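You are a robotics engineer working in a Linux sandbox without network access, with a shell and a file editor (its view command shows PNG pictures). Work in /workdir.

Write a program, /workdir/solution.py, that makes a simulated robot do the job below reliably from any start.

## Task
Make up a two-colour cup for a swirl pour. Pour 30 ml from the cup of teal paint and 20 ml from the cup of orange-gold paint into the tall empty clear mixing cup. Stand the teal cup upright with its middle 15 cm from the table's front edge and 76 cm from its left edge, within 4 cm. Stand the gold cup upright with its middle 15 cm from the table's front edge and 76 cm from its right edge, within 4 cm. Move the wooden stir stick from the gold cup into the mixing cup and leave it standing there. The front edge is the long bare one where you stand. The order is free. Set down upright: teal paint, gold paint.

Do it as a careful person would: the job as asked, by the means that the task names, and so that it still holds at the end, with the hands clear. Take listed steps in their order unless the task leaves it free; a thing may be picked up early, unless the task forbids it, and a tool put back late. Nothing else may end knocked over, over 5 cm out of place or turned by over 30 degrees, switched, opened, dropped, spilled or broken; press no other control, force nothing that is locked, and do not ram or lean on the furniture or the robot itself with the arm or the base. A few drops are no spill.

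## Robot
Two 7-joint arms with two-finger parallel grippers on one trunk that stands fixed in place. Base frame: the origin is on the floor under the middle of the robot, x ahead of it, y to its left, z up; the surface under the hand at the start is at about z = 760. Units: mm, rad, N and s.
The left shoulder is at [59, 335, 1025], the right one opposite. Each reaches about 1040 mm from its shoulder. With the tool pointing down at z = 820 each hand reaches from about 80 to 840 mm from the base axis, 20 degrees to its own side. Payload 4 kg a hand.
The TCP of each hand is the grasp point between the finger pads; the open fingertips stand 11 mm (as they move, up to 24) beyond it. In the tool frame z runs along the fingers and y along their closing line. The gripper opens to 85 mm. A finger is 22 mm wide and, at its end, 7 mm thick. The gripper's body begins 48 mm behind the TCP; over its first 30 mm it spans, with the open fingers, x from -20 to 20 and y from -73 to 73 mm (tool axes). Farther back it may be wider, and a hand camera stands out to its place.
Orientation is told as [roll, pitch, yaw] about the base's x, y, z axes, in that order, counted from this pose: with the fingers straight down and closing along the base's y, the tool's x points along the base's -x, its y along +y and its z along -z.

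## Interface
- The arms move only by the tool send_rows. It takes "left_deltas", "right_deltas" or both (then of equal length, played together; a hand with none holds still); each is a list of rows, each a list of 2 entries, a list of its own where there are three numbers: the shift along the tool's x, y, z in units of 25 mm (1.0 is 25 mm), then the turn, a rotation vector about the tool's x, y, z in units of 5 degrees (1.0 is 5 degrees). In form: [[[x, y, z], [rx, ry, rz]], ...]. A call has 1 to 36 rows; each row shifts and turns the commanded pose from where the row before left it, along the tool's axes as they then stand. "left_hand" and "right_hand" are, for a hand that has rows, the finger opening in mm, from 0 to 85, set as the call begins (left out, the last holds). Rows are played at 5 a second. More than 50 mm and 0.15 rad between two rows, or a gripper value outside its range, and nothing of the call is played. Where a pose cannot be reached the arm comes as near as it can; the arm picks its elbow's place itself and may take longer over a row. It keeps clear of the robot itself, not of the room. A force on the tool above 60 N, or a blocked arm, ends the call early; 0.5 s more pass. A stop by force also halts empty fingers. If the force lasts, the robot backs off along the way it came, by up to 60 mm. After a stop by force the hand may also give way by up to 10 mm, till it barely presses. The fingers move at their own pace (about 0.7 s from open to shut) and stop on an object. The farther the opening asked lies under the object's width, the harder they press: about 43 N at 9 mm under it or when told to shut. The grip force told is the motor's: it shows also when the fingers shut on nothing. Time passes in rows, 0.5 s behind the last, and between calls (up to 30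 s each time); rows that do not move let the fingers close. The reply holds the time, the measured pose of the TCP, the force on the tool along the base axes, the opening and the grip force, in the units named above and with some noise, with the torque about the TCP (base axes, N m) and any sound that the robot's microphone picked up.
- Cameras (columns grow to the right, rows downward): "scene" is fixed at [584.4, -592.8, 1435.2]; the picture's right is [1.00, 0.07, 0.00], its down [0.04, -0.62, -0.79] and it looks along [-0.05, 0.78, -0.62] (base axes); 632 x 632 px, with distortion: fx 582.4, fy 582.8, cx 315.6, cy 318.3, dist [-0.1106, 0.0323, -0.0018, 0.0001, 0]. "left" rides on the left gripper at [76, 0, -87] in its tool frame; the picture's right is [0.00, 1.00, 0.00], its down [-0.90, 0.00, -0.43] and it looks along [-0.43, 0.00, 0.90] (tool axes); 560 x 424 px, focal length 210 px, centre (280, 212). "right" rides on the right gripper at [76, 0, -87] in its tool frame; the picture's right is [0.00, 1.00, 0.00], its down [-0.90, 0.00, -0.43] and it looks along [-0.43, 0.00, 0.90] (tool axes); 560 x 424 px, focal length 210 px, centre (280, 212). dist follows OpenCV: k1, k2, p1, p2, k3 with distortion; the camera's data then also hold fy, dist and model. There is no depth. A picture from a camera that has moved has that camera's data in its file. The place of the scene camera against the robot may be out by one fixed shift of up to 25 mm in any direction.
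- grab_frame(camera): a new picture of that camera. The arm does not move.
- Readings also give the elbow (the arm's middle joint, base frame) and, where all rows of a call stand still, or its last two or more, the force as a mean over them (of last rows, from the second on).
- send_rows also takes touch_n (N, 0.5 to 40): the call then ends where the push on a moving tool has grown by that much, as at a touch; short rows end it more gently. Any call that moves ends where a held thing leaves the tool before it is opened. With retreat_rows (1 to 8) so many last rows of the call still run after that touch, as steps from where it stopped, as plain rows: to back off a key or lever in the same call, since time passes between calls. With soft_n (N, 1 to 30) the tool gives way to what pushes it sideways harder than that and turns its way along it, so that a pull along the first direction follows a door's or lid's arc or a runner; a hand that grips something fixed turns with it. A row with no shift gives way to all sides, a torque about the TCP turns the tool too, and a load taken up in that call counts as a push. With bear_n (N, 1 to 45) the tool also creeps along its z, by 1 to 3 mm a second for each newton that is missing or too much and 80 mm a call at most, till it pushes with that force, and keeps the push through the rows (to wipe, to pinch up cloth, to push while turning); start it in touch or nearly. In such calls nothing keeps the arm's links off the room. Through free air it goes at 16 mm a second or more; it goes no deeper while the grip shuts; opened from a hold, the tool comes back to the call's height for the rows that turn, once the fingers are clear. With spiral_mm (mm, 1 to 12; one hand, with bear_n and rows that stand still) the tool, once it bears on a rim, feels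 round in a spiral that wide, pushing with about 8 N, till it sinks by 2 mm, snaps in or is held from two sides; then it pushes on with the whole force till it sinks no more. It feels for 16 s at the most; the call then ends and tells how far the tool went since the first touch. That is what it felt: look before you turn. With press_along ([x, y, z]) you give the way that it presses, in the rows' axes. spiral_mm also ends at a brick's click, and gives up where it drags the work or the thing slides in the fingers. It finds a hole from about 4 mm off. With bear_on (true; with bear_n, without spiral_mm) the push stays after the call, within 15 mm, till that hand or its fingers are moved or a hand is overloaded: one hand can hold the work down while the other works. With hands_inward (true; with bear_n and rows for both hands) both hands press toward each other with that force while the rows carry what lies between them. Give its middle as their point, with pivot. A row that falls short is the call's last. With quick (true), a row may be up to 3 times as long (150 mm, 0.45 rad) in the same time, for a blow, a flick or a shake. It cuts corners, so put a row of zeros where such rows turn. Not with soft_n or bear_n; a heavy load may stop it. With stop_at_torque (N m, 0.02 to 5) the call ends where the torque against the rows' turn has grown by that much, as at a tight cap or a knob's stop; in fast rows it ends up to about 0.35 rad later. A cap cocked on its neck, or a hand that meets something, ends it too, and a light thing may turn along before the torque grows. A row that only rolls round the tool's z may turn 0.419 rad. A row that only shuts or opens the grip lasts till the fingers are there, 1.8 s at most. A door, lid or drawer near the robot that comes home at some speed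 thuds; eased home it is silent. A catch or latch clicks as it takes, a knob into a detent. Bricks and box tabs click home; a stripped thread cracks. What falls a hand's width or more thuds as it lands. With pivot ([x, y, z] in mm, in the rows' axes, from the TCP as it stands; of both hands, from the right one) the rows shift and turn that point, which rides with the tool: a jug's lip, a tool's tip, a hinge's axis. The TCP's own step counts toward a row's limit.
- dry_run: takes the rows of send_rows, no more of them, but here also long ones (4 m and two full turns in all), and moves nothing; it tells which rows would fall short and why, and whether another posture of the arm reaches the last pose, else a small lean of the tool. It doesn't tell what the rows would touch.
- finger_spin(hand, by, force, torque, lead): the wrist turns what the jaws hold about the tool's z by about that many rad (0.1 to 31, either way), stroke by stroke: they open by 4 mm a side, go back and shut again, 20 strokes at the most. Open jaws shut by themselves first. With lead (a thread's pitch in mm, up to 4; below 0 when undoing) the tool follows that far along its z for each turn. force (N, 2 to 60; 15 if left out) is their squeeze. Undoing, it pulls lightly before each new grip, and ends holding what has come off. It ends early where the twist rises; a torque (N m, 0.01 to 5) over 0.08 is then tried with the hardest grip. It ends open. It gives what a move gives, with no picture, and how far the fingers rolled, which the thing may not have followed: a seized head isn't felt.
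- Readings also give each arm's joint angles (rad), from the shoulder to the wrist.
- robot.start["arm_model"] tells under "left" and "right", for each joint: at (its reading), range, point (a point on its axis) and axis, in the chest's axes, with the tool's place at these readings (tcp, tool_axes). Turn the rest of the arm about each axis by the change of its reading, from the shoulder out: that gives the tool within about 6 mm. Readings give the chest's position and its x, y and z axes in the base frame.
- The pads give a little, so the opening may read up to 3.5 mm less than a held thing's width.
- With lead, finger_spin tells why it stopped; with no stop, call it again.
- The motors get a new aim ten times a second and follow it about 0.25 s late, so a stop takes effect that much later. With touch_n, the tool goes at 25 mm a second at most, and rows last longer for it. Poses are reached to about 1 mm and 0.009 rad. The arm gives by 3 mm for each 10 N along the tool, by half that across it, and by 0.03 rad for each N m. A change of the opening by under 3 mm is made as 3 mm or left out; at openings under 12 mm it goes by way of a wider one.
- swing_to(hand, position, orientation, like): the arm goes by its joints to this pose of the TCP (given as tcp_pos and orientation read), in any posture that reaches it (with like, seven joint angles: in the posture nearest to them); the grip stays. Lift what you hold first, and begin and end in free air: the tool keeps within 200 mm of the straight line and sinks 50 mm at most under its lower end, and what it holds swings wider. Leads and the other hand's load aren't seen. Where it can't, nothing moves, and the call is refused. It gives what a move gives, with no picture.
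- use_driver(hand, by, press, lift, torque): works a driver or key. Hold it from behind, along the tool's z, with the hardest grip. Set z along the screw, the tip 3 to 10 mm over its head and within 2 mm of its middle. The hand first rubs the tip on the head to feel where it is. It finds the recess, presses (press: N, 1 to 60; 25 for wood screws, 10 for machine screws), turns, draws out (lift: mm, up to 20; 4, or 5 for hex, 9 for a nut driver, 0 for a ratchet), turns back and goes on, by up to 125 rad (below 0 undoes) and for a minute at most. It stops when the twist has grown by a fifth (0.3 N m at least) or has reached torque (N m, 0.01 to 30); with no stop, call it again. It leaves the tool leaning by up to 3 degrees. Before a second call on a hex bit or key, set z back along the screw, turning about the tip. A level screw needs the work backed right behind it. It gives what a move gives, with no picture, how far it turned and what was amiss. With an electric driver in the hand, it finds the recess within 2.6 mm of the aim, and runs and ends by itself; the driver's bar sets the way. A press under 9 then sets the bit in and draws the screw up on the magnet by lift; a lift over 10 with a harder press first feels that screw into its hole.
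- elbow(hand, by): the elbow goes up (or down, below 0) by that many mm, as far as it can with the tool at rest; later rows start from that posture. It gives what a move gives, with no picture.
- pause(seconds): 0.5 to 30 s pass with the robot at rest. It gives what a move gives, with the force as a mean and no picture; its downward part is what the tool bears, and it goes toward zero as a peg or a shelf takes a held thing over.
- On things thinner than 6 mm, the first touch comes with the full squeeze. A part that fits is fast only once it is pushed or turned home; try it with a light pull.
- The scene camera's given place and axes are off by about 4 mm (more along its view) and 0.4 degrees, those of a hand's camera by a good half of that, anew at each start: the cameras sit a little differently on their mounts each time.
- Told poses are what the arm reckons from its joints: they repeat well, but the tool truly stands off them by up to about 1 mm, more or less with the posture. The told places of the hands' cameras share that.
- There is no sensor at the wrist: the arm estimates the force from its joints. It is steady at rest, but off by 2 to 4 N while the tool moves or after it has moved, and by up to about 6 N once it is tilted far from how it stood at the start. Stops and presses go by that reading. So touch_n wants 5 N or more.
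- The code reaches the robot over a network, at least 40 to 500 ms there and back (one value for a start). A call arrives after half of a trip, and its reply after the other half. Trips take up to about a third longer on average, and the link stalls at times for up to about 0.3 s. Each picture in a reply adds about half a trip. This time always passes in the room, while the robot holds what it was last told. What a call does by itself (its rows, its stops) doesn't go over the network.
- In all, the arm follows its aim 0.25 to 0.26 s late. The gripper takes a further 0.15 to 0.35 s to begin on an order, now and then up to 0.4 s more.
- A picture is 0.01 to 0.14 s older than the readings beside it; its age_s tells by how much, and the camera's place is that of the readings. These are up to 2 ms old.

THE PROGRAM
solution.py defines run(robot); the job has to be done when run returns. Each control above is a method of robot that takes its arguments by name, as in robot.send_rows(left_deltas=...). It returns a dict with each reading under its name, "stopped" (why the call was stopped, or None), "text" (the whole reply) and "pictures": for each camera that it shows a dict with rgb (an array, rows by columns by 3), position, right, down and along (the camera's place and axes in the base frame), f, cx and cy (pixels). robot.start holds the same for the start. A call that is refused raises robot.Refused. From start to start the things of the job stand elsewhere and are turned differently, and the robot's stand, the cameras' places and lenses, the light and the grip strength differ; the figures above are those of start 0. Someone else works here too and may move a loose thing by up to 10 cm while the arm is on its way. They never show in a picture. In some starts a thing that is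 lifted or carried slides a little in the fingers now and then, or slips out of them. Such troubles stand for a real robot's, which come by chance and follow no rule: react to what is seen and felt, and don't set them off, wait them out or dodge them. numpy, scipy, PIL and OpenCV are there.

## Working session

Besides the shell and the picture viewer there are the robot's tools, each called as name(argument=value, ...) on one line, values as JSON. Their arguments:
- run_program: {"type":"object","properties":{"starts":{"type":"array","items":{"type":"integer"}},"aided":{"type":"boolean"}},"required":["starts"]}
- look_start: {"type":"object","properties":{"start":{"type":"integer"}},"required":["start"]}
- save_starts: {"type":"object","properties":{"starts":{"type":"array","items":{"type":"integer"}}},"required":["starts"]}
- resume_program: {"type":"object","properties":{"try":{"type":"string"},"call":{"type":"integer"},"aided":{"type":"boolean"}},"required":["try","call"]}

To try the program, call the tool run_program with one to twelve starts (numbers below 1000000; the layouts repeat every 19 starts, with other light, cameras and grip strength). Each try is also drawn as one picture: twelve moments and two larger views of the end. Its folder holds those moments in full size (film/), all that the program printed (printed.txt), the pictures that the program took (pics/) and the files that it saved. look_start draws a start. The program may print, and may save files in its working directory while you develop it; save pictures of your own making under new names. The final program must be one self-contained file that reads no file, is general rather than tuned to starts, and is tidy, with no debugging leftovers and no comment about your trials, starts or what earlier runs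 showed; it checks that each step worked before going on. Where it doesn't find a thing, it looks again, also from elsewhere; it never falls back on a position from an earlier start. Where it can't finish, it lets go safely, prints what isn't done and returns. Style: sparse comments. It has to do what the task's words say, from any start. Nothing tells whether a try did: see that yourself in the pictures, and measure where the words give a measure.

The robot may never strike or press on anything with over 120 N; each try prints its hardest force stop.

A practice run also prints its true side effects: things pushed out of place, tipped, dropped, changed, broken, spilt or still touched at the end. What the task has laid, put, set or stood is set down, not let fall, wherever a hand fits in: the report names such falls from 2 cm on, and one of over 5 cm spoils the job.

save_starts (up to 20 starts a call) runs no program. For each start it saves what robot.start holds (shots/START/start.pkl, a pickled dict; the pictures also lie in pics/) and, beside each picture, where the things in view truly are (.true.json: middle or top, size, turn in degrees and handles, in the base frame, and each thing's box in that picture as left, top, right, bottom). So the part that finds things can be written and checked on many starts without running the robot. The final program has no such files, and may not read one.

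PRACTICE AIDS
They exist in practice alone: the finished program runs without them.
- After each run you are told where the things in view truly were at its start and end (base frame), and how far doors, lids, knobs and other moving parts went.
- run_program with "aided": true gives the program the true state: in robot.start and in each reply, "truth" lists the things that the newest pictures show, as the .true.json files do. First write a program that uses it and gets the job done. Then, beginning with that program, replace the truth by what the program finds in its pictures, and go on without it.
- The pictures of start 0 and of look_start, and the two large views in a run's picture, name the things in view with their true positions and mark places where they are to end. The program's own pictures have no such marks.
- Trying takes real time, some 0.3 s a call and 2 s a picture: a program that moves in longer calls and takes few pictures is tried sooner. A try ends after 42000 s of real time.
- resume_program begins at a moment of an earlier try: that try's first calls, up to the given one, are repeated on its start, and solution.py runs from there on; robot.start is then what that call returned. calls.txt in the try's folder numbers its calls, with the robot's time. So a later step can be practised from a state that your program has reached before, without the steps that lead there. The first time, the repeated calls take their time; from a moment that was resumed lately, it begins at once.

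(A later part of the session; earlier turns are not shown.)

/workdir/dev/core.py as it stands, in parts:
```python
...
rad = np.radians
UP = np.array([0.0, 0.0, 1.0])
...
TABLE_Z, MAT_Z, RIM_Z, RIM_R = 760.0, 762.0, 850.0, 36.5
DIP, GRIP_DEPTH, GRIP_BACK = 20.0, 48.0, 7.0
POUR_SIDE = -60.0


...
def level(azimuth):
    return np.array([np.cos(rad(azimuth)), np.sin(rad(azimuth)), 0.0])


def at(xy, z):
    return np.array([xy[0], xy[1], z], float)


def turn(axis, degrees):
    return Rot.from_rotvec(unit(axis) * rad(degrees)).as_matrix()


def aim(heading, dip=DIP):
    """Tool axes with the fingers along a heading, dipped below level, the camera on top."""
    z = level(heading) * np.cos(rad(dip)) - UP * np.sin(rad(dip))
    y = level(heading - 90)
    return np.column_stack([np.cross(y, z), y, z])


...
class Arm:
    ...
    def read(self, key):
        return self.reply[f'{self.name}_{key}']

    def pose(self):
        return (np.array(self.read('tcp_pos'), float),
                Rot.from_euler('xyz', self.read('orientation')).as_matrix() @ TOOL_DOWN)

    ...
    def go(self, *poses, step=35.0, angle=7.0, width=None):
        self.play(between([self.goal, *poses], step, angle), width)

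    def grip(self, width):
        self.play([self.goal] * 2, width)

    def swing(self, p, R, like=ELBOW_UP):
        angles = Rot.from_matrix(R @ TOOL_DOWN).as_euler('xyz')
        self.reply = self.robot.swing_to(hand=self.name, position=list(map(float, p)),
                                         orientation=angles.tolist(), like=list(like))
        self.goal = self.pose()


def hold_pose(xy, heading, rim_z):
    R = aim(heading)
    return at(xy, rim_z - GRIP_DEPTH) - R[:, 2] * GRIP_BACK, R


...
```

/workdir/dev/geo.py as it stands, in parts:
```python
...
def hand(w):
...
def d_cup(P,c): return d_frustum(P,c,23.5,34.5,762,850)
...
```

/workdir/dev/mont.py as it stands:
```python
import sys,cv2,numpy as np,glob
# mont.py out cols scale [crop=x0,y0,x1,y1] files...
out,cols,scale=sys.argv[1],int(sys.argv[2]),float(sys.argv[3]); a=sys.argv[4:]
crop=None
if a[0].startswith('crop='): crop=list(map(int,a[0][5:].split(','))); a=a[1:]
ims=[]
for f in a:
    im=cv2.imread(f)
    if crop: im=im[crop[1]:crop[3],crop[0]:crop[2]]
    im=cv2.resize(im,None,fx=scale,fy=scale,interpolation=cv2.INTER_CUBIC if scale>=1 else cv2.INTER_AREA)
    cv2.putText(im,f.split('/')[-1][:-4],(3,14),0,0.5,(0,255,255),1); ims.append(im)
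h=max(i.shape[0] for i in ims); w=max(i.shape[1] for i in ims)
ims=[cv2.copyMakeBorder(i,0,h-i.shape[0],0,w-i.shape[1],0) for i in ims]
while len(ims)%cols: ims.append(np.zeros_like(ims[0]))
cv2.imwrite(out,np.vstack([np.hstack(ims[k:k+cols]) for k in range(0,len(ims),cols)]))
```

View /workdir/dev/a.png

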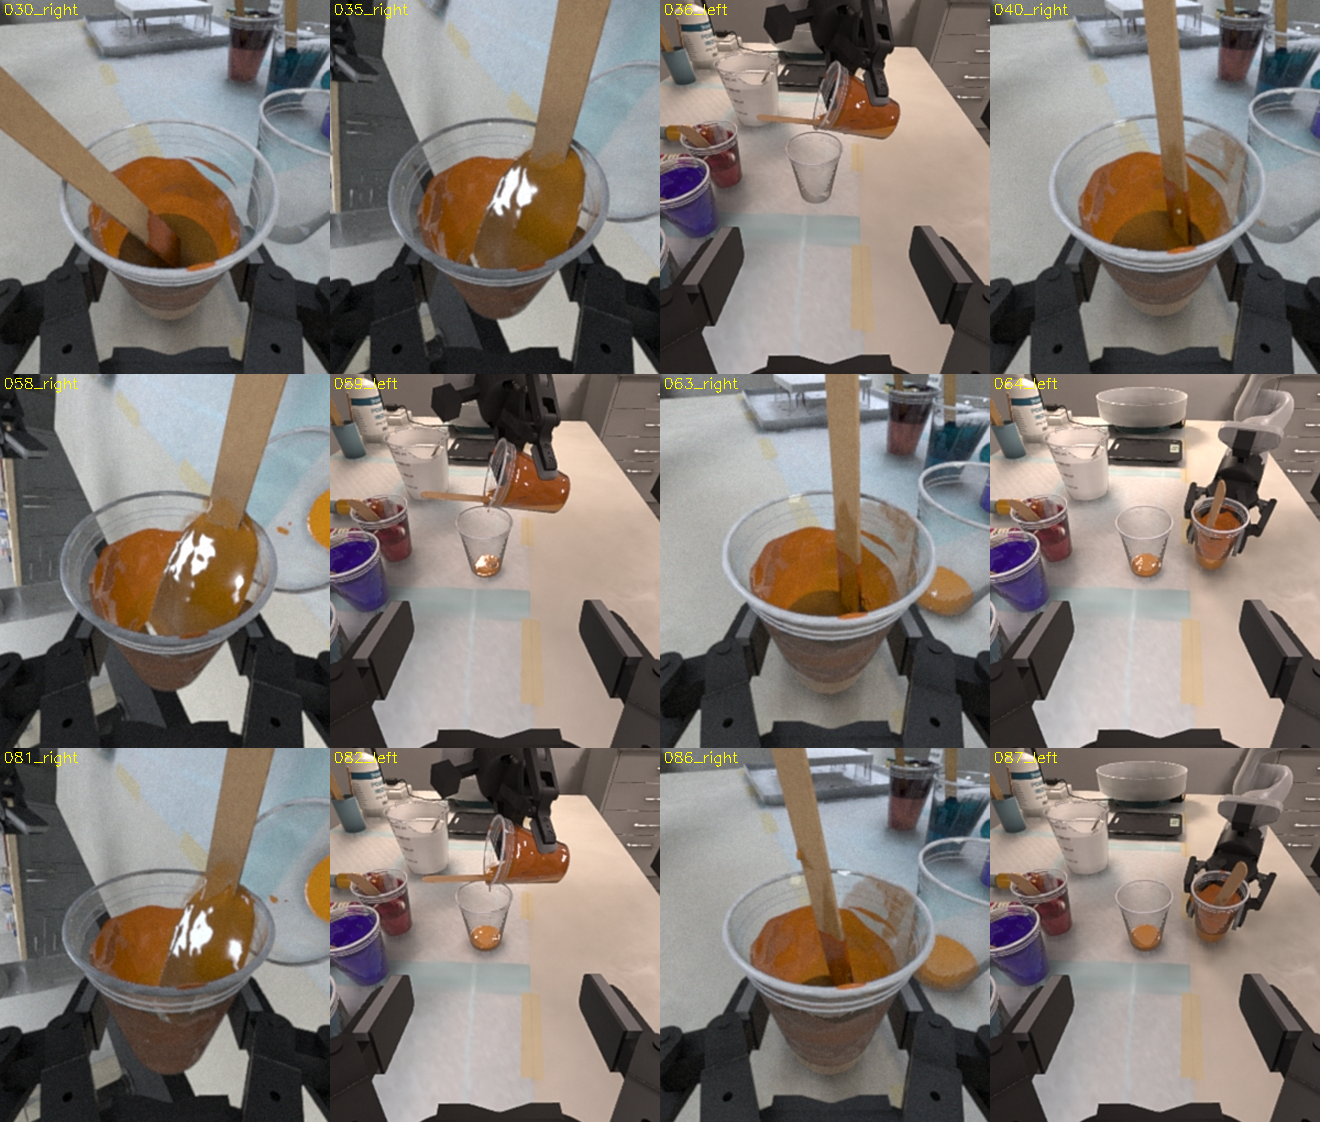

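```bash
cd /workdir && ls runs/008_start8/pics | grep right.png | tr '\n' ' '; P=runs/008_start8/pics; Q=runs/008_start11/pics; f() { ls $1/*right.png | sed -n "$2p"; }; python3 dev/mont.py dev/a.png 5 1.1 crop=160,120,400,340 $(for i in 6 7 8 9 11 12 13 15 16 17; do f $P $i; done) $(for i in 6 7 8 9 11 12 13 15 16 17; do f $Q $i; done)
```

```text
000_right.png 005_right.png 009_right.png 015_right.png 023_right.png 030_right.png 032_right.png 035_right.png 037_right.png 044_right.png 051_right.png 055_right.png 057_right.png 064_right.png 071_right.png 075_right.png 077_right.png 084_right.png 090_right.png 096_right.png 
```

View /workdir/dev/a.png

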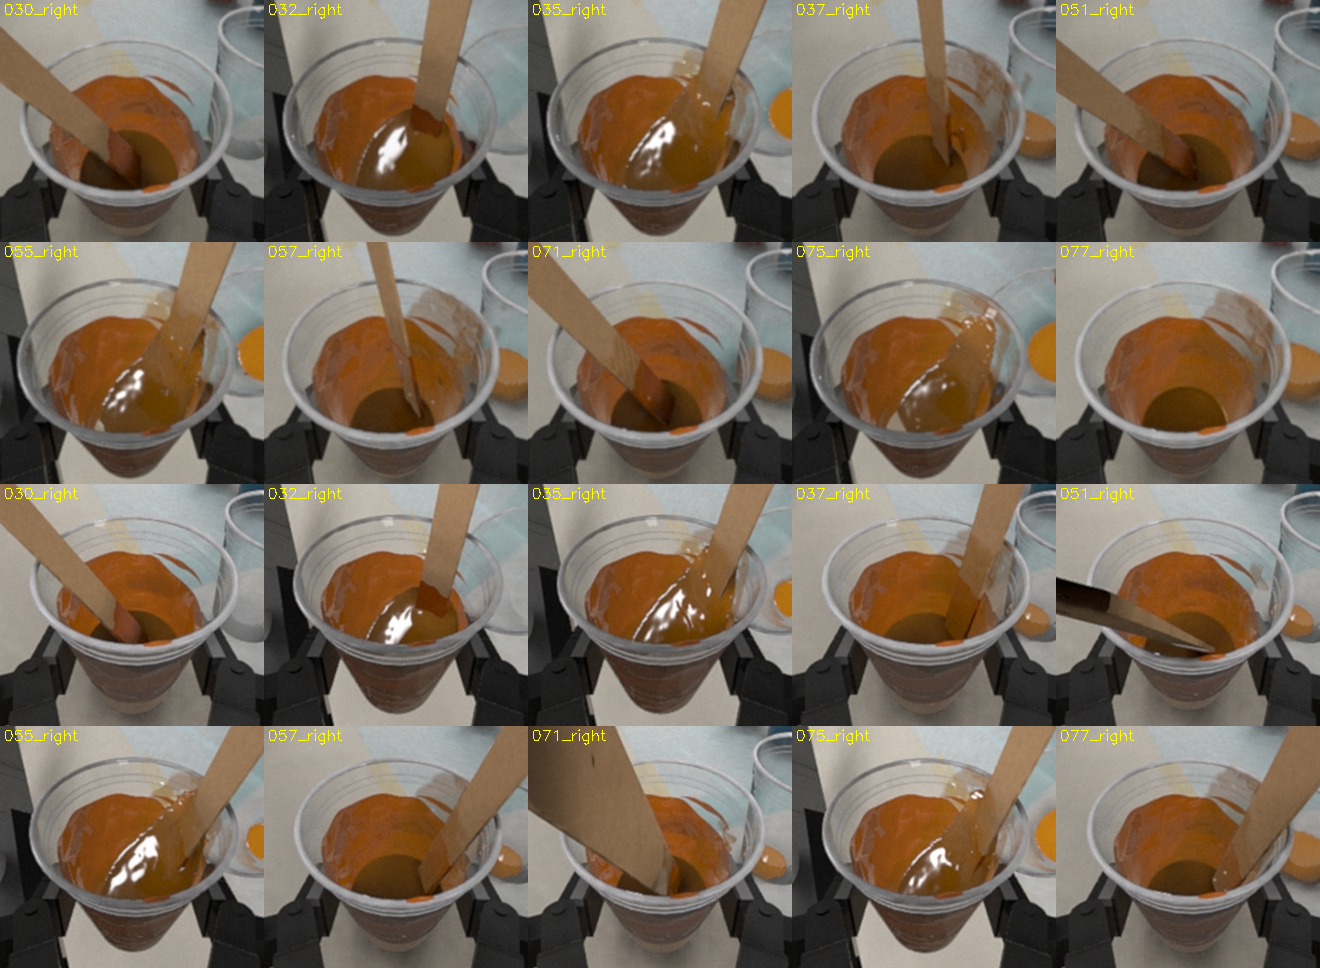

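```bash
cd /workdir && cat > dev/e8.py <<'E'

def run(robot):
    A = Arm(robot, 'right')
    print(robot.start['text'][:900])
    def show(tag):
        r = robot.grab_frame(camera='right')
        c = [t for t in r['truth'] if t['name'] == 'gold paint cup'][0]
        p, R = A.pose()
        print(tag, A.read('width'), A.read('gripper_force'), np.round(R.T @ (np.array(c['centre']) - p)), c['centre'], c['tilt'])
    show('now')
    for k in range(2):
        try: A.grip(57.5)
        except Trouble as e: print(e)
        show('again')
    try: A.go((A.goal[0] + UP * 10, A.goal[1]), step=5)
    except Trouble as e: print(e)
    show('lift')
E
cat dev/core.py dev/e8.py > solution.py; P=runs/008_start9/pics; python3 dev/mont.py dev/a.png 6 0.9 crop=160,120,400,340 $P/015_right.png $P/030_right.png $P/032_right.png $P/035_right.png $P/040_right.png $P/054_right.png $P/058_right.png $P/063_right.png $P/077_right.png $P/081_right.png $P/086_right.png $P/099_right.png
```

```text
(no output)
```

resume_program(try="008_start13", call=38, aided=true)

```text
start 13: the program ran to its end; ended at 86 s after 7 calls; force stops 0; side effects: cup gold is still touched; picture: runs/009_start13/film.png
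truly, at the start (base frame, mm): teal paint cup middle [771.0, 204.0, 806.0], turned -90.0 degrees; empty mixing cup middle [635.0, 32.0, 806.0], turned 160.0 degrees; bare table front top [418.0, 50.0, 760.0], turned -90.0 degrees; gold paint cup middle [784.0, -80.0, 806.0], turned -90.0 degrees; gold stir stick middle [781.0, -61.0, 831.0], turned -173.0 degrees; cup pour top [635.0, 32.0, 766.0], turned 160.0 degrees
truly, at the end (base frame, mm): teal paint cup middle [771.0, 204.0, 806.0], turned -90.0 degrees; empty mixing cup middle [635.0, 32.0, 806.0], turned 160.0 degrees; bare table front top [418.0, 50.0, 760.0], turned -90.0 degrees; gold paint cup middle [684.0, -439.0, 834.0], turned -95.0 degrees; gold stir stick middle [697.0, -425.0, 859.0], turned -39.0 degrees; cup pour top [635.0, 32.0, 766.0], turned 160.0 degrees; kitchen scale middle [675.0, -450.0, 771.0], turned -90.0 degrees; copper stir stick middle [766.0, 324.0, 831.0], turned -169.0 degrees; copper paint cup middle [769.0, 305.0, 806.0], turned -90.0 degrees; violet stir stick middle [783.0, 124.0, 831.0], turned 161.0 degrees; violet paint cup middle [776.0, 106.0, 806.0], turned -90.0 degrees; measuring jug middle [797.0, -215.0, 822.0], turned 133.0 degrees; white stir stick middle [774.0, -198.0, 825.0], turned -103.0 degrees; spinner plate middle [715.0, -710.0, 819.0], turned to -0.0 degrees (shut 0.0, open 360.0); paint spinner middle [715.0, -710.0, 815.0], turned -90.0 degrees; berry stir stick middle [773.0, 30.0, 830.0], turned -171.0 degrees
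truly, parts that move: kitchen scale tare button slides from 0 (shut) to 2 (open) mm: -0 at the start, -0 to -0 on the way, -0 at the end; gold bottle lid turns from 0 (shut) to 150 (open) degrees: 0 at the start, 0 to 0 on the way, 0 at the end; spinner plate turns from 0 (shut) to 360 (open) degrees: -0 at the start, -0 to -0 on the way, -0 at the end; spinner switch turns from -12 (shut) to 12 (open) degrees: -12 at the start, -12 to -12 on the way, -12 at the end
clock: 83.1
left_tcp_pos: [604.5, 233.0, 929.9]
left_orientation: [-0.004, 1.221, 1.653]
left_contact_force: [-0.7, 1.5, 1.6]
left_mean force: [-0.77, 1.5, 1.56]
left_wrist_torque: [0.2, -0.18, 0.2]
left_width: 85.1
left_gripper_force: 0.0
left_joint angles: [2.169, -1.428, 1.785, 1.482, 0.124, 0.976, 1.58]
left_elbow: [305.0, 666.0, 1091.2]
right_tcp_pos: [676.6, -438.7, 821.0]
right_orientation: [-0.005, 1.223, 3.135]
right_contact_force: [-0.6, -3.3, 1.3]
right_mean force: [-1.45, -2.59, 1.11]
right_wrist_torque: [-0.18, 0.42, 0.5]
right_width: 61.1
right_gripper_force: 0.6
right_joint angles: [-0.681, 1.126, -0.476, 2.154, 0.267, -1.154, 0.461]
right_elbow: [350.2, -573.0, 1209.1]
right joints allow a turn about the tool's z of: [5.236, -5.061]
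chest position: [-0.0, 0.1, 1024.6]
chest axes: [[1.0, 0.0, 0.0], [0.0, 1.0, 0.0], [0.0, 0.0, 1.0]]
stopped in row 2 (right hand): the held t
now 61.1 0.6 [5. 0. 6.] [684.0, -439.0, 824.0] 0
again 58.2 0.6 [5. 0. 6.] [684.0, -439.0, 824.0] 0
again 58.2 1.3 [5. 0. 6.] [684.0, -439.0, 824.0] 0
lift 58.2 1.3 [5. 0. 6.] [684.0, -439.0, 834.0] 0
```

View /workdir/dev/a.png

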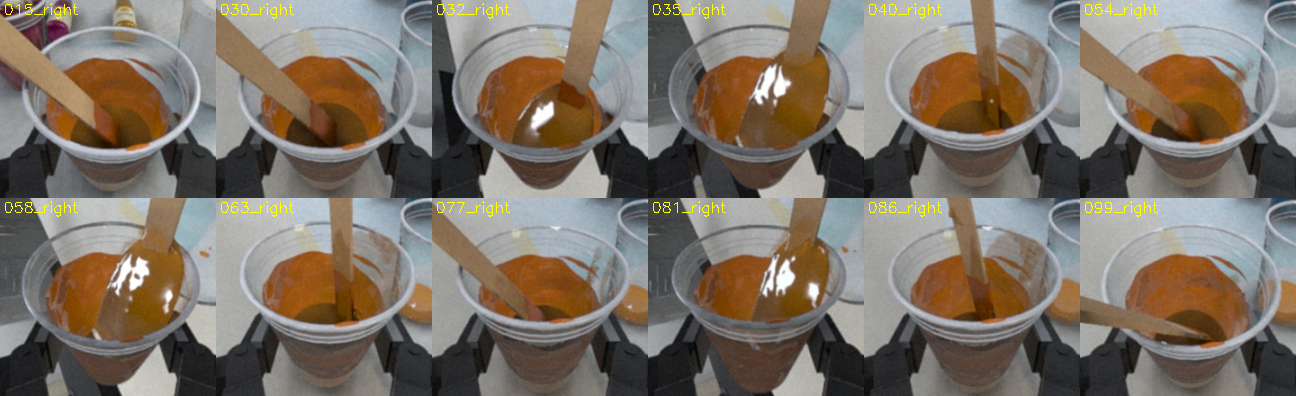

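```bash
cd /workdir && ls runs/009_start13/pics runs/008_start13/pics | grep right.png | tr '\n' ' '; P=runs/008_start13/pics; python3 dev/mont.py dev/a.png 4 1.2 crop=140,100,420,380 $P/015_right.png $P/030_right.png $P/037_right.png $P/044_right.png $(ls runs/009_start13/pics/*right.png | tail -4)
```

```text
000_right.png 005_right.png 009_right.png 015_right.png 023_right.png 030_right.png 032_right.png 035_right.png 037_right.png 045_right.png 051_right.png 053_right.png 055_right.png 057_right.png [ WARN:0@0.043] global loadsave.cpp:275 findDecoder imread_('runs/008_start13/pics/044_right.png'): can't open/read file: check file path/integrity
Traceback (most recent call last):
  File "/workdir/dev/mont.py", line 9, in <module>
    if crop: im=im[crop[1]:crop[3],crop[0]:crop[2]]
                ~~^^^^^^^^^^^^^^^^^^^^^^^^^^^^^^^^^
TypeError: 'NoneType' object is not subscriptable
```

View /workdir/dev/a.png

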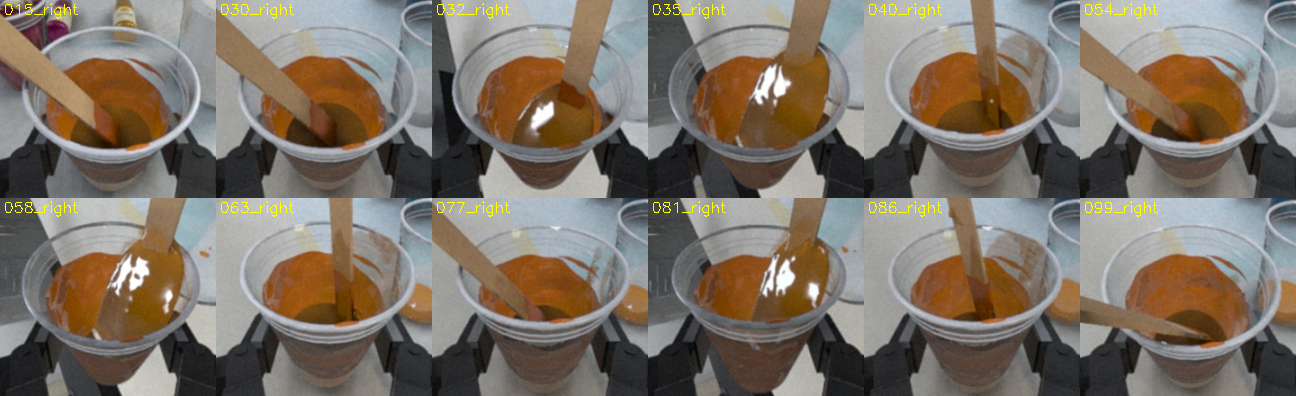

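```bash
cd /workdir && P=runs/008_start13/pics; python3 dev/mont.py dev/a.png 6 0.8 crop=140,100,420,380 $P/015_right.png $P/037_right.png $(ls runs/009_start13/pics/*right.png | tail -4)
```

```text
(no output)
```

View /workdir/dev/a.png

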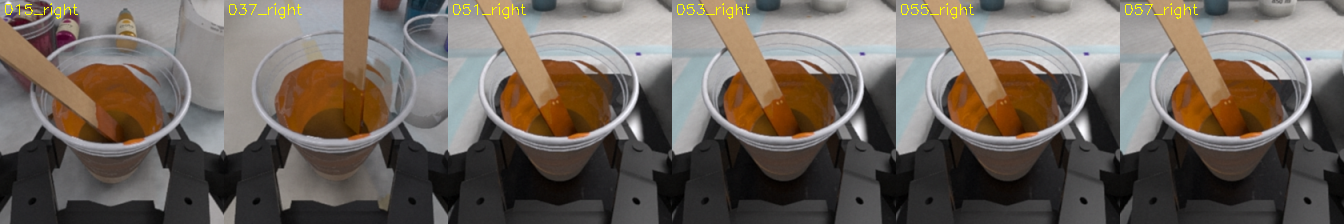

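```bash
cd /workdir && grep -hE '^5[147] ' runs/006_start*/printed.txt; cat > dev/e9.py <<'E'

def run(robot):
    A = Arm(robot, 'right')
    T = {t['name']: t for t in robot.start['truth']}
    def look():
        for x in robot.grab_frame(camera='right')['truth']: T[x['name']] = x
        return T['gold paint cup']
    A.swing([560, -260, 1010], aim(25, 25))
    look()
    back = lambda pose, d, up=0: (pose[0] - pose[1][:, 2] * d + UP * up, pose[1])
    G = lambda: hold_pose(T['gold paint cup']['centre'], 4, RIM_Z)
    A.go(back(G(), 70, 110), width=70); A.go(back(G(), 70), step=25)
    A.go(G(), step=12)
    def grip(w):
        s = ''
        try: A.grip(w)
        except Trouble as e: s = '!'
        return f"{w}:{A.read('width')}/{A.read('gripper_force')}{s}"
    print(grip(57.5))
    cup = np.array(T['gold paint cup']['centre']) - level(4) * 100
    A.go(hold_pose(T['gold paint cup']['centre'], 4, 858), hold_pose(cup, 4, 858), step=15)
    A.go(hold_pose(cup, 4, 850.5), step=4)
    for seq in ([57.5], [57.5], [64, 57.5], [64, 57.5], [64, 60.5, 57.5], [64, 59, 56], [64, 56], [56], [64, 57.5]):
        A.grip(85)
        out = [grip(w) for w in seq]
        A.go(hold_pose(cup, 4, 860), step=5)
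        out.append(f"up {A.read('width')}/{A.read('gripper_force')}")
        A.go(hold_pose(cup + [0, -60, 0], 30, 860), hold_pose(cup, 4, 860), step=28, angle=6)
        c = look(); p, R = A.pose()
        print(*out, A.read('width'), A.read('gripper_force'), np.round(R.T @ (np.array(c['centre']) - p)), c['tilt'], c['yaw'])
        A.go(hold_pose(cup, 4, 850.5), step=4)
    A.grip(85); A.go(back(A.goal, 70), step=20)
E
cat dev/core.py dev/e9.py > solution.py
```

```text
57 59.7 7.3
54 57.8 13.5
51 55.5 15.6
57 59.6 4.5
54 58.0 10.5
51 55.2 10.1
57 59.5 6.4
54 56.9 6.3
51 54.5 7.9
```

run_program(starts=[4,9,13,14], aided=true)

```text
start 4: the program ran to its end; ended at 116 s after 72 calls; force stops 0; side effects: none; picture: runs/010_start4/film.png
truly, at the start (base frame, mm): teal paint cup middle [721.0, 154.0, 806.0], turned -90.0 degrees; empty mixing cup middle [597.0, 10.0, 806.0], turned 104.0 degrees; bare table front top [367.0, 0.0, 760.0], turned -90.0 degrees; gold paint cup middle [734.0, -130.0, 806.0], turned -90.0 degrees; gold stir stick middle [731.0, -111.0, 831.0], turned -173.0 degrees; cup pour top [597.0, 10.0, 766.0], turned 104.0 degrees
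truly, at the end (base frame, mm): teal paint cup middle [721.0, 154.0, 806.0], turned -90.0 degrees; empty mixing cup middle [597.0, 10.0, 806.0], turned 104.0 degrees; bare table front top [367.0, 0.0, 760.0], turned -90.0 degrees; gold paint cup middle [640.0, -136.0, 806.0], turned -91.0 degrees; gold stir stick middle [645.0, -118.0, 831.0], turned 167.0 degrees; cup pour top [597.0, 10.0, 766.0], turned 104.0 degrees; white stir stick middle [723.0, -248.0, 825.0], turned -103.0 degrees; berry paint cup middle [726.0, -39.0, 806.0], turned -90.0 degrees; berry stir stick middle [723.0, -20.0, 830.0], turned -171.0 degrees; measuring jug middle [747.0, -265.0, 822.0], turned 133.0 degrees; violet paint cup middle [726.0, 56.0, 806.0], turned -90.0 degrees; violet stir stick middle [733.0, 74.0, 831.0], turned 161.0 degrees; gold paint bottle middle [845.0, -145.0, 778.0], turned -88.0 degrees; berry paint bottle middle [842.0, -49.0, 778.0], turned -84.0 degrees; copper paint jar middle [842.0, 8.0, 787.0], turned -88.0 degrees; gold bottle cap middle [889.0, -144.0, 778.0], turned -88.0 degrees
truly, parts that move: kitchen scale tare button slides from 0 (shut) to 2 (open) mm: -0 at the start, -0 to -0 on the way, -0 at the end; gold bottle lid turns from 0 (shut) to 150 (open) degrees: 0 at the start, 0 to 0 on the way, 0 at the end
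57.5:59.5/6.4
57.5:59.5/6.2 up 59.5/6.6 59.5 6.6 [ 3. -1.  6.] 0 -90.0
57.5:59.5/6.9 up 59.5/6.4 59.5 6.8 [ 3. -0.  7.] 0 -90.0
64:64.1/0.0 57.5:59.5/6.4 up 59.5/6.4 59.5 6.5 [ 3. -1.  6.] 0 -90.0
64:64.1/0.0 57.5:59.5/6.8 up 59.5/6.5 59.5 6.1 [ 4. -0.  7.] 0 -90.0
64:64.1/0.1 60.5:62.4/0.0 57.5:59.3/3.0 up 59.3/3.0 59.3 2.9 [ 4. -1.  8.] 0 -90.0
64:64.1/0.0 59:60.0/1.8 56:58.3/4.9 up 58.3/5.9 58.3 6.4 [ 4. -1.  8.] 0 -90.0
64:64.1/0.1 56:58.3/6.4 up 58.3/6.3 58.3 6.6 [ 4. -1.  9.] 0 -90.0
56:58.3/6.7 up 58.3/6.3 58.3 6.4 [ 4. -0.  9.] 0 -90.0
64:64.1/0.1 57.5:59.3/4.2 up 59.3/4.7 59.3 3.8 [ 5. -2. 10.] 0 -91.0

start 9: the program ran to its end; ended at 102 s after 72 calls; force stops 0; side effects: none; picture: runs/010_start9/film.png
truly, at the start (base frame, mm): teal paint cup middle [771.0, 154.0, 806.0], turned -90.0 degrees; empty mixing cup middle [624.0, -18.0, 806.0], turned 49.0 degrees; bare table front top [417.0, 0.0, 760.0], turned -90.0 degrees; gold paint cup middle [784.0, -130.0, 806.0], turned -90.0 degrees; gold stir stick middle [781.0, -111.0, 831.0], turned -173.0 degrees; cup pour top [624.0, -18.0, 766.0], turned 49.0 degrees
truly, at the end (base frame, mm): teal paint cup middle [771.0, 154.0, 806.0], turned -90.0 degrees; empty mixing cup middle [624.0, -18.0, 806.0], turned 49.0 degrees; bare table front top [417.0, 0.0, 760.0], turned -90.0 degrees; gold paint cup middle [687.0, -136.0, 806.0], turned -93.0 degrees; gold stir stick middle [687.0, -118.0, 830.0], turned 178.0 degrees; cup pour top [624.0, -18.0, 766.0], turned 49.0 degrees; white stir stick middle [774.0, -247.0, 825.0], turned -103.0 degrees; berry paint cup middle [776.0, -38.0, 806.0], turned -90.0 degrees; berry stir stick middle [773.0, -20.0, 830.0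], turned -171.0 degrees; measuring jug middle [797.0, -265.0, 822.0], turned 133.0 degrees; violet paint cup middle [776.0, 56.0, 806.0], turned -90.0 degrees; violet stir stick middle [783.0, 75.0, 831.0], turned 161.0 degrees; gold paint bottle middle [895.0, -145.0, 778.0], turned -88.0 degrees; berry paint bottle middle [892.0, -49.0, 778.0], turned -84.0 degrees; copper paint jar middle [892.0, 8.0, 787.0], turned -88.0 degrees; gold bottle cap middle [939.0, -143.0, 778.0], turned -88.0 degrees
truly, parts that move: kitchen scale tare button slides from 0 (shut) to 2 (open) mm: -0 at the start, -0 to -0 on the way, -0 at the end; gold bottle lid turns from 0 (shut) to 150 (open) degrees: 0 at the start, 0 to 0 on the way, 0 at the end
57.5:60.0/4.8
57.5:60.0/4.8 up 60.0/4.5 60.0 4.6 [5. 0. 6.] 0 -90.0
57.5:60.0/4.7 up 60.0/5.3 59.5 4.6 [ 5. -0.  8.] 3 -93.0
64:64.3/0.0 57.5:60.0/4.4 up 60.0/4.4 60.0 4.2 [4. 1. 6.] 0 -93.0
64:64.3/0.0 57.5:60.0/4.7 up 60.0/4.1 60.0 4.4 [4. 0. 7.] 0 -94.0
64:64.3/0.1 60.5:61.2/1.1 57.5:60.0/5.5 up 59.5/4.7 59.5 4.3 [4. 1. 7.] 0 -94.0
64:64.3/0.0 59:60.8/2.7 56:59.5/6.7 up 59.2/6.7 58.8 5.4 [6. 1. 7.] 2 -94.0
64:64.3/0.0 56:59.2/6.1 up 59.2/6.3 59.2 6.6 [5. 0. 7.] 0 -93.0
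56:59.5/7.2 up 59.2/6.3 59.2 7.0 [4. 1. 8.] 0 -93.0
64:64.0/0.1 57.5:59.5/4.3 up 59.5/4.1 59.5 3.9 [6. 1. 9.] 3 -94.0

start 13: the program ran to its end; ended at 104 s after 72 calls; force stops 0; side effects: none; picture: runs/010_start13/film.png
truly, at the start (base frame, mm): teal paint cup middle [771.0, 204.0, 806.0], turned -90.0 degrees; empty mixing cup middle [635.0, 32.0, 806.0], turned 160.0 degrees; bare table front top [418.0, 50.0, 760.0], turned -90.0 degrees; gold paint cup middle [784.0, -80.0, 806.0], turned -90.0 degrees; gold stir stick middle [781.0, -61.0, 831.0], turned -173.0 degrees; cup pour top [635.0, 32.0, 766.0], turned 160.0 degrees
truly, at the end (base frame, mm): teal paint cup middle [771.0, 204.0, 806.0], turned -90.0 degrees; empty mixing cup middle [635.0, 32.0, 806.0], turned 160.0 degrees; bare table front top [418.0, 50.0, 760.0], turned -90.0 degrees; gold paint cup middle [692.0, -85.0, 806.0], turned -91.0 degrees; gold stir stick middle [694.0, -67.0, 830.0], turned 176.0 degrees; cup pour top [635.0, 32.0, 766.0], turned 160.0 degrees; white stir stick middle [774.0, -198.0, 825.0], turned -103.0 degrees; berry paint cup middle [776.0, 11.0, 806.0], turned -90.0 degrees; berry stir stick middle [773.0, 30.0, 830.0], turned -171.0 degrees; measuring jug middle [797.0, -215.0, 822.0], turned 133.0 degrees; violet paint cup middle [776.0, 106.0, 806.0], turned -90.0 degrees; violet stir stick middle [783.0, 124.0, 831.0], turned 161.0 degrees; gold paint bottle middle [895.0, -95.0, 778.0], turned -88.0 degrees; berry paint bottle middle [892.0, 1.0, 778.0], turned -84.0 degrees; copper paint jar middle [892.0, 58.0, 787.0], turned -88.0 degrees; gold bottle cap middle [939.0, -94.0, 778.0], turned -88.0 degrees
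truly, parts that move: kitchen scale tare button slides from 0 (shut) to 2 (open) mm: -0 at the start, -0 to -0 on the way, -0 at the end; gold bottle lid turns from 0 (shut) to 150 (open) degrees: 0 at the start, 0 to 0 on the way, 0 at the end
57.5:60.2/7.8
57.5:60.2/8.1 up 60.2/7.7 60.2 7.5 [ 3. -0.  7.] 0 -90.0
57.5:60.2/7.6 up 60.2/7.5 60.2 7.3 [3. 0. 7.] 0 -90.0
64:64.3/0.1 57.5:60.2/6.9 up 60.2/7.5 60.2 7.1 [3. 0. 7.] 0 -90.0
64:64.3/0.0 57.5:60.2/7.3 up 60.2/7.3 60.2 7.5 [ 3. -1.  7.] 0 -90.0
64:64.3/0.1 60.5:61.1/2.6 57.5:59.5/7.0 up 59.5/7.6 59.5 7.3 [ 4. -0.  8.] 0 -90.0
64:64.0/0.1 59:60.8/4.2 56:59.2/11.8 up 59.2/11.9 59.2 11.4 [ 4. -0. 10.] 0 -90.0
64:64.0/0.0 56:59.2/10.2 up 59.2/10.1 59.2 10.6 [ 4. -0. 10.] 0 -90.0
56:58.9/11.6 up 58.9/12.1 58.9 11.5 [ 4.  0. 10.] 0 -90.0
64:64.0/0.0 57.5:59.5/8.1 up 59.5/8.0 59.5 8.1 [ 4. -0. 11.] 0 -91.0

start 14: the program crashed; ended at 78 s after 47 calls; force stops 0; side effects: cup gold broken; cup gold is still touched; picture: runs/010_start14/film.png
truly, at the start (base frame, mm): teal paint cup middle [821.0, 154.0, 806.0], turned -90.0 degrees; empty mixing cup middle [698.0, -17.0, 806.0], turned 134.0 degrees; bare table front top [467.0, 0.0, 760.0], turned -90.0 degrees; gold paint cup middle [834.0, -130.0, 806.0], turned -90.0 degrees; gold stir stick middle [831.0, -111.0, 831.0], turned -173.0 degrees; cup pour top [698.0, -17.0, 766.0], turned 134.0 degrees
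truly, at the end (base frame, mm): teal paint cup middle [821.0, 154.0, 806.0], turned -90.0 degrees; empty mixing cup middle [698.0, -17.0, 806.0], turned 134.0 degrees; bare table front top [467.0, 0.0, 760.0], turned -90.0 degrees; gold paint cup middle [737.0, -136.0, 806.0], turned -89.0 degrees; gold stir stick middle [739.0, -118.0, 832.0], turned -180.0 degrees; cup pour top [698.0, -17.0, 766.0], turned 134.0 degrees; berry paint cup middle [826.0, -39.0, 806.0], turned -90.0 degrees; white stir stick middle [823.0, -248.0, 825.0], turned -103.0 degrees; berry stir stick middle [823.0, -20.0, 830.0], turned -170.0 degrees; measuring jug middle [847.0, -265.0, 822.0], turned 133.0 degrees; gold paint bottle middle [945.0, -145.0, 778.0], turned -88.0 degrees; violet paint cup middle [826.0, 56.0, 806.0], turned -90.0 degrees; berry paint bottle middle [942.0, -49.0, 778.0], turned -84.0 degrees; violet stir stick middle [833.0, 74.0, 831.0], turned 161.0 degrees; copper paint jar middle [942.0, 8.0, 787.0], turned -88.0 degrees; gold bottle cap middle [989.0, -144.0, 778.0], turned -88.0 degrees
truly, parts that move: kitchen scale tare button slides from 0 (shut) to 2 (open) mm: -0 at the start, -0 to -0 on the way, -0 at the end; gold bottle lid turns from 0 (shut) to 150 (open) degrees: 0 at the start, 0 to 0 on the way, 0 at the end
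57.5:59.7/7.1
57.5:57.5/1.4! up 57.2/1.6 57.5 1.5 [5. 0. 7.] 0 -89.0
57.5:57.5/1.7 up 57.5/1.8 57.5 1.3 [ 4. -0.  7.] 0 -89.0
64:64.5/0.1 57.5:58.1/1.8 up 58.1/1.3 58.1 1.3 [4. 0. 7.] 0 -89.0
64:64.5/0.0 57.5:58.1/1.7 up 57.5/1.3 57.5 1.0 [ 4. -0.  7.] 0 -89.0
64:64.5/0.0 60.5:60.5/0.1 57.5:58.1/1.2 up 58.1/1.7 58.1 1.5 [ 3. -1.  8.] 0 -89.0
Traceback (most recent call last):
  File "solution.py", line 137, in run
    A.go(hold_pose(cup, 4, 860), step=5)
    ~~~~^^^^^^^^^^^^^^^^^^^^^^^^^^^^^^^^
  File "solution.py", line 87, in go
    self.play(between([self.goal, *poses], step, angle), width)
    ~~~~~~~~~^^^^^^^^^^^^^^^^^^^^^^^^^^^^^^^^^^^^^^^^^^^^^^^^^^
  File "solution.py", line 84, in play
    raise Trouble(f"the {self.name} hand did not get where it was sent: {self.reply['stopped']}")
<run_path>.Trouble: the right hand did not get where it was sent: stopped in row 1 (right hand): the held thing left the tool; the commanded pose is now the measured one
```

```bash
cd /workdir/dev && cat > opt3.py <<'E'
import numpy as np, core as C
from geo import hand, d_cup
H=hand(60)
a=np.linspace(0,2*np.pi,48,endpoint=False)
R=C.aim(0); rim=R.T@(C.UP*48)+[0,0,7]
cup=np.vstack([np.column_stack([r*np.cos(a),r*np.sin(a),0*a-d]) for d,r in [(d,np.interp(d,[0,3,4,88],[36.5,36.5,34.3,23.5])) for d in (0,3,4,10,20,30,40,50,60,70,80,88)]])@R+rim
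for phi in (-90,-80,-70):
  u=C.level(phi); lip_t=rim+R.T@u*36.5
  for off_end,t_end in ((0,50),(4,50)):
    out=[]
    for t in (0,10,20,30,40,45,50,55,60,65,70,75,80,85):
        Rt=C.turn(np.cross(C.UP,u),t)@R
        for h in range(0,80):
            lip=C.UP*(850+h)+u*np.interp(t,[0,t_end],[-66,off_end])
            P=(np.vstack([H,cup])-lip_t)@Rt.T+lip
            if d_cup(P,[0,0]).min()>=8 and P[:,2].min()>=769: break
        out.append(f'{t}:{h}')
    print(phi,off_end,*out)
E
python3 opt3.py
```

```text
-90 0 0:7 10:4 20:47 30:53 40:55 45:55 50:55 55:52 60:48 65:45 70:42 75:40 80:37 85:35
-90 4 0:7 10:4 20:48 30:55 40:58 45:58 50:57 55:53 60:50 65:46 70:43 75:40 80:38 85:35
-80 0 0:7 10:4 20:10 30:46 40:49 45:49 50:47 55:42 60:37 65:34 70:33 75:30 80:28 85:25
-80 4 0:7 10:4 20:11 30:49 40:52 45:52 50:50 55:44 60:39 65:35 70:33 75:32 80:29 85:27
-70 0 0:7 10:4 20:10 30:22 40:47 45:46 50:45 55:40 60:35 65:32 70:28 75:24 80:21 85:17
-70 4 0:7 10:4 20:11 30:47 40:49 45:49 50:47 55:42 60:37 65:33 70:29 75:25 80:21 85:18
```

```bash
cd /workdir && python3 - <<'E'
s=open('dev/core.py').read()
i=s.index('def hold_pose')
s=s[:i].replace("POUR_SIDE = -60.0\n","POUR_ANGLE = 80.0\nSTICK_LENGTH, STICK_LEAN = 150.0, 30.0\n")+'''# Heights and radii of what stands on the table; a stick may lean out of its cup to any side.
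BARE_CUP = ([762, 846, 847, 850], [23.5, 34.5, 36.5, 36.5])
STICK_CUP = ([762, 846, 847, 852, 896], [23.5, 34.5, 36.5, 38, 62])
JUG = ([762, 882], [44, 61])


def hand_spheres(width, cup=False):
    """The hand, and a held cup, as spheres (x, y, z, radius) in the tool frame."""
    j, tip = width / 2, np.interp(width, [0, 30, 64, 85], [24, 22.5, 17, 11])
    half = [(x, j + 5, tip - d, 6) for x in (-6, 6) for d in (6, 15, 24, 33)]
    half += [(x, y, tip - d, 10) for x in (-5, 5) for y, d in ((j + 10, 48), (j + 22, 54), (j / 2 + 44, 76), (60, 100))]
    half += [(0, 0, z, 41) for z in range(-100, -270, -28)]
    half += [(0, 0, -290, 56), (0, 0, -325, 56), (85, 0, -101, 22), (56, 28, -154, 26), (-38, 0, -103, 24)]
    if cup:
        half += [(*(RIM_IN_TOOL - aim(0)[2] * d), r) for d, r in ((8, 37), (35, 31), (62, 26))]
    half = np.array(half, float)
    return np.vstack([half, half * [1, -1, 1, 1]])


def clearance(poses, spheres, obstacles):
    P = np.array([p + spheres[:, :3] @ R.T for p, R in poses])
    gap = np.inf
    for xy, (heights, radii) in obstacles:
        beside = np.linalg.norm(P[..., :2] - xy, axis=-1) - np.interp(P[..., 2], heights, radii)
        above = np.maximum(P[..., 2] - heights[-1], 0)
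        gap = min(gap, (np.hypot(np.maximum(beside, 0), above) - spheres[:, 3]).min())
    return gap


RIM_IN_TOOL = aim(0)[2] * GRIP_DEPTH + [0, 0, GRIP_BACK]


def hold_pose(xy, heading, rim_z):
    R = aim(heading)
    return at(xy, rim_z) - R @ RIM_IN_TOOL, R


def peer_pose(xy, heading):
    """Just short of a cup, with its whole rim and the far edge of its paint in view."""
    return at(xy, RIM_Z - 18) - level(heading) * 52, aim(heading, 25)


def drawn_back(pose, distance, rise=0.0):
    return pose[0] - pose[1][:, 2] * distance + UP * rise, pose[1]


def pour_pose(mix, heading, side, tilt):
    """The lip rises over the mixing cup's middle as the cup tilts, then sinks as far as the fingers allow."""
    way, R = level(heading + side * POUR_ANGLE), aim(heading)
    lip_in_tool = RIM_IN_TOOL + R.T @ way * RIM_R
    lip = at(mix, RIM_Z + np.interp(tilt, [0, 25, 50, 60, 70, 85], [8, 54, 54, 43, 36, 29]))
    lip += way * np.interp(tilt, [0, 50], [-70, 4])
    R = turn(np.cross(UP, way), tilt) @ R
    return lip - R @ lip_in_tool, R


def stick_axes(azimuth, lean):
    """Columns: across the blade, through it, and along it towards its top."""
    along = level(azimuth) * np.sin(rad(lean)) + UP * np.cos(rad(lean))
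    across = level(azimuth - 90)
    return np.column_stack([across, np.cross(along, across), along])


def pinch_pose(top, axes, slant):
    """The pads on the blade's faces; the fingers come down at a slant within the blade's plane."""
    z = axes[:, 0] * np.cos(rad(slant)) - axes[:, 2] * np.sin(rad(slant))
    y = -axes[:, 1] if slant <= 90 else axes[:, 1]
    return top - axes[:, 2] * 6, np.column_stack([np.cross(y, z), y, z])
'''
open('dev/core.py','w').write(s)
E
cd dev && python3 - <<'E'
from core import *
obs=[(np.array(x),STICK_CUP) for x in ((769,255),(776,56),(776,-39))]+[(np.array([783,-252]),JUG),(np.array([650,-18]),BARE_CUP)]
for name,xy,o in (('gold',(784,-130),(771,154)),('teal',(771,154),(784,-130))):
    out=[]
    for h in range(-10,22,2):
        G=hold_pose(xy,h,850)
        out.append(f"{h}:{clearance([drawn_back(G,d) for d in (0,15,30,50)]+[peer_pose(xy,h)],hand_spheres(70),obs):.0f}/{clearance([hold_pose(at(xy,0)-level(h)*d,h,858) for d in range(0,101,20)],hand_spheres(60,True),obs):.0f}")
    print(name,*out)
ax=stick_axes(90,30); print(np.round(ax,2)); p,R=pinch_pose(np.array([778,-74,896.]),ax,50); print(np.round(R,2),np.linalg.det(R))
print(clearance([(p,R)],hand_spheres(24),[(np.array([776,-39]),BARE_CUP)]))
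E
```

```text
gold -10:-10/-10 -8:-10/-10 -6:-6/-7 -4:-2/-2 -2:2/3 0:6/7 2:9/10 4:9/12 6:7/10 8:5/8 10:3/6 12:1/4 14:-0/1 16:-2/-1 18:-5/-4 20:-7/-7
teal -10:6/9 -8:8/11 -6:10/13 -4:13/15 -2:15/17 0:18/19 2:18/19 4:16/17 6:13/15 8:11/13 10:8/10 12:6/8 14:4/6 16:2/4 18:-1/2 20:-3/1
[[ 1.    0.    0.  ]
 [ 0.    0.87  0.5 ]
 [ 0.   -0.5   0.87]]
[[ 0.77 -0.    0.64]
 [ 0.32 -0.87 -0.38]
 [ 0.56  0.5  -0.66]] 1.0
11.818470852696692
```

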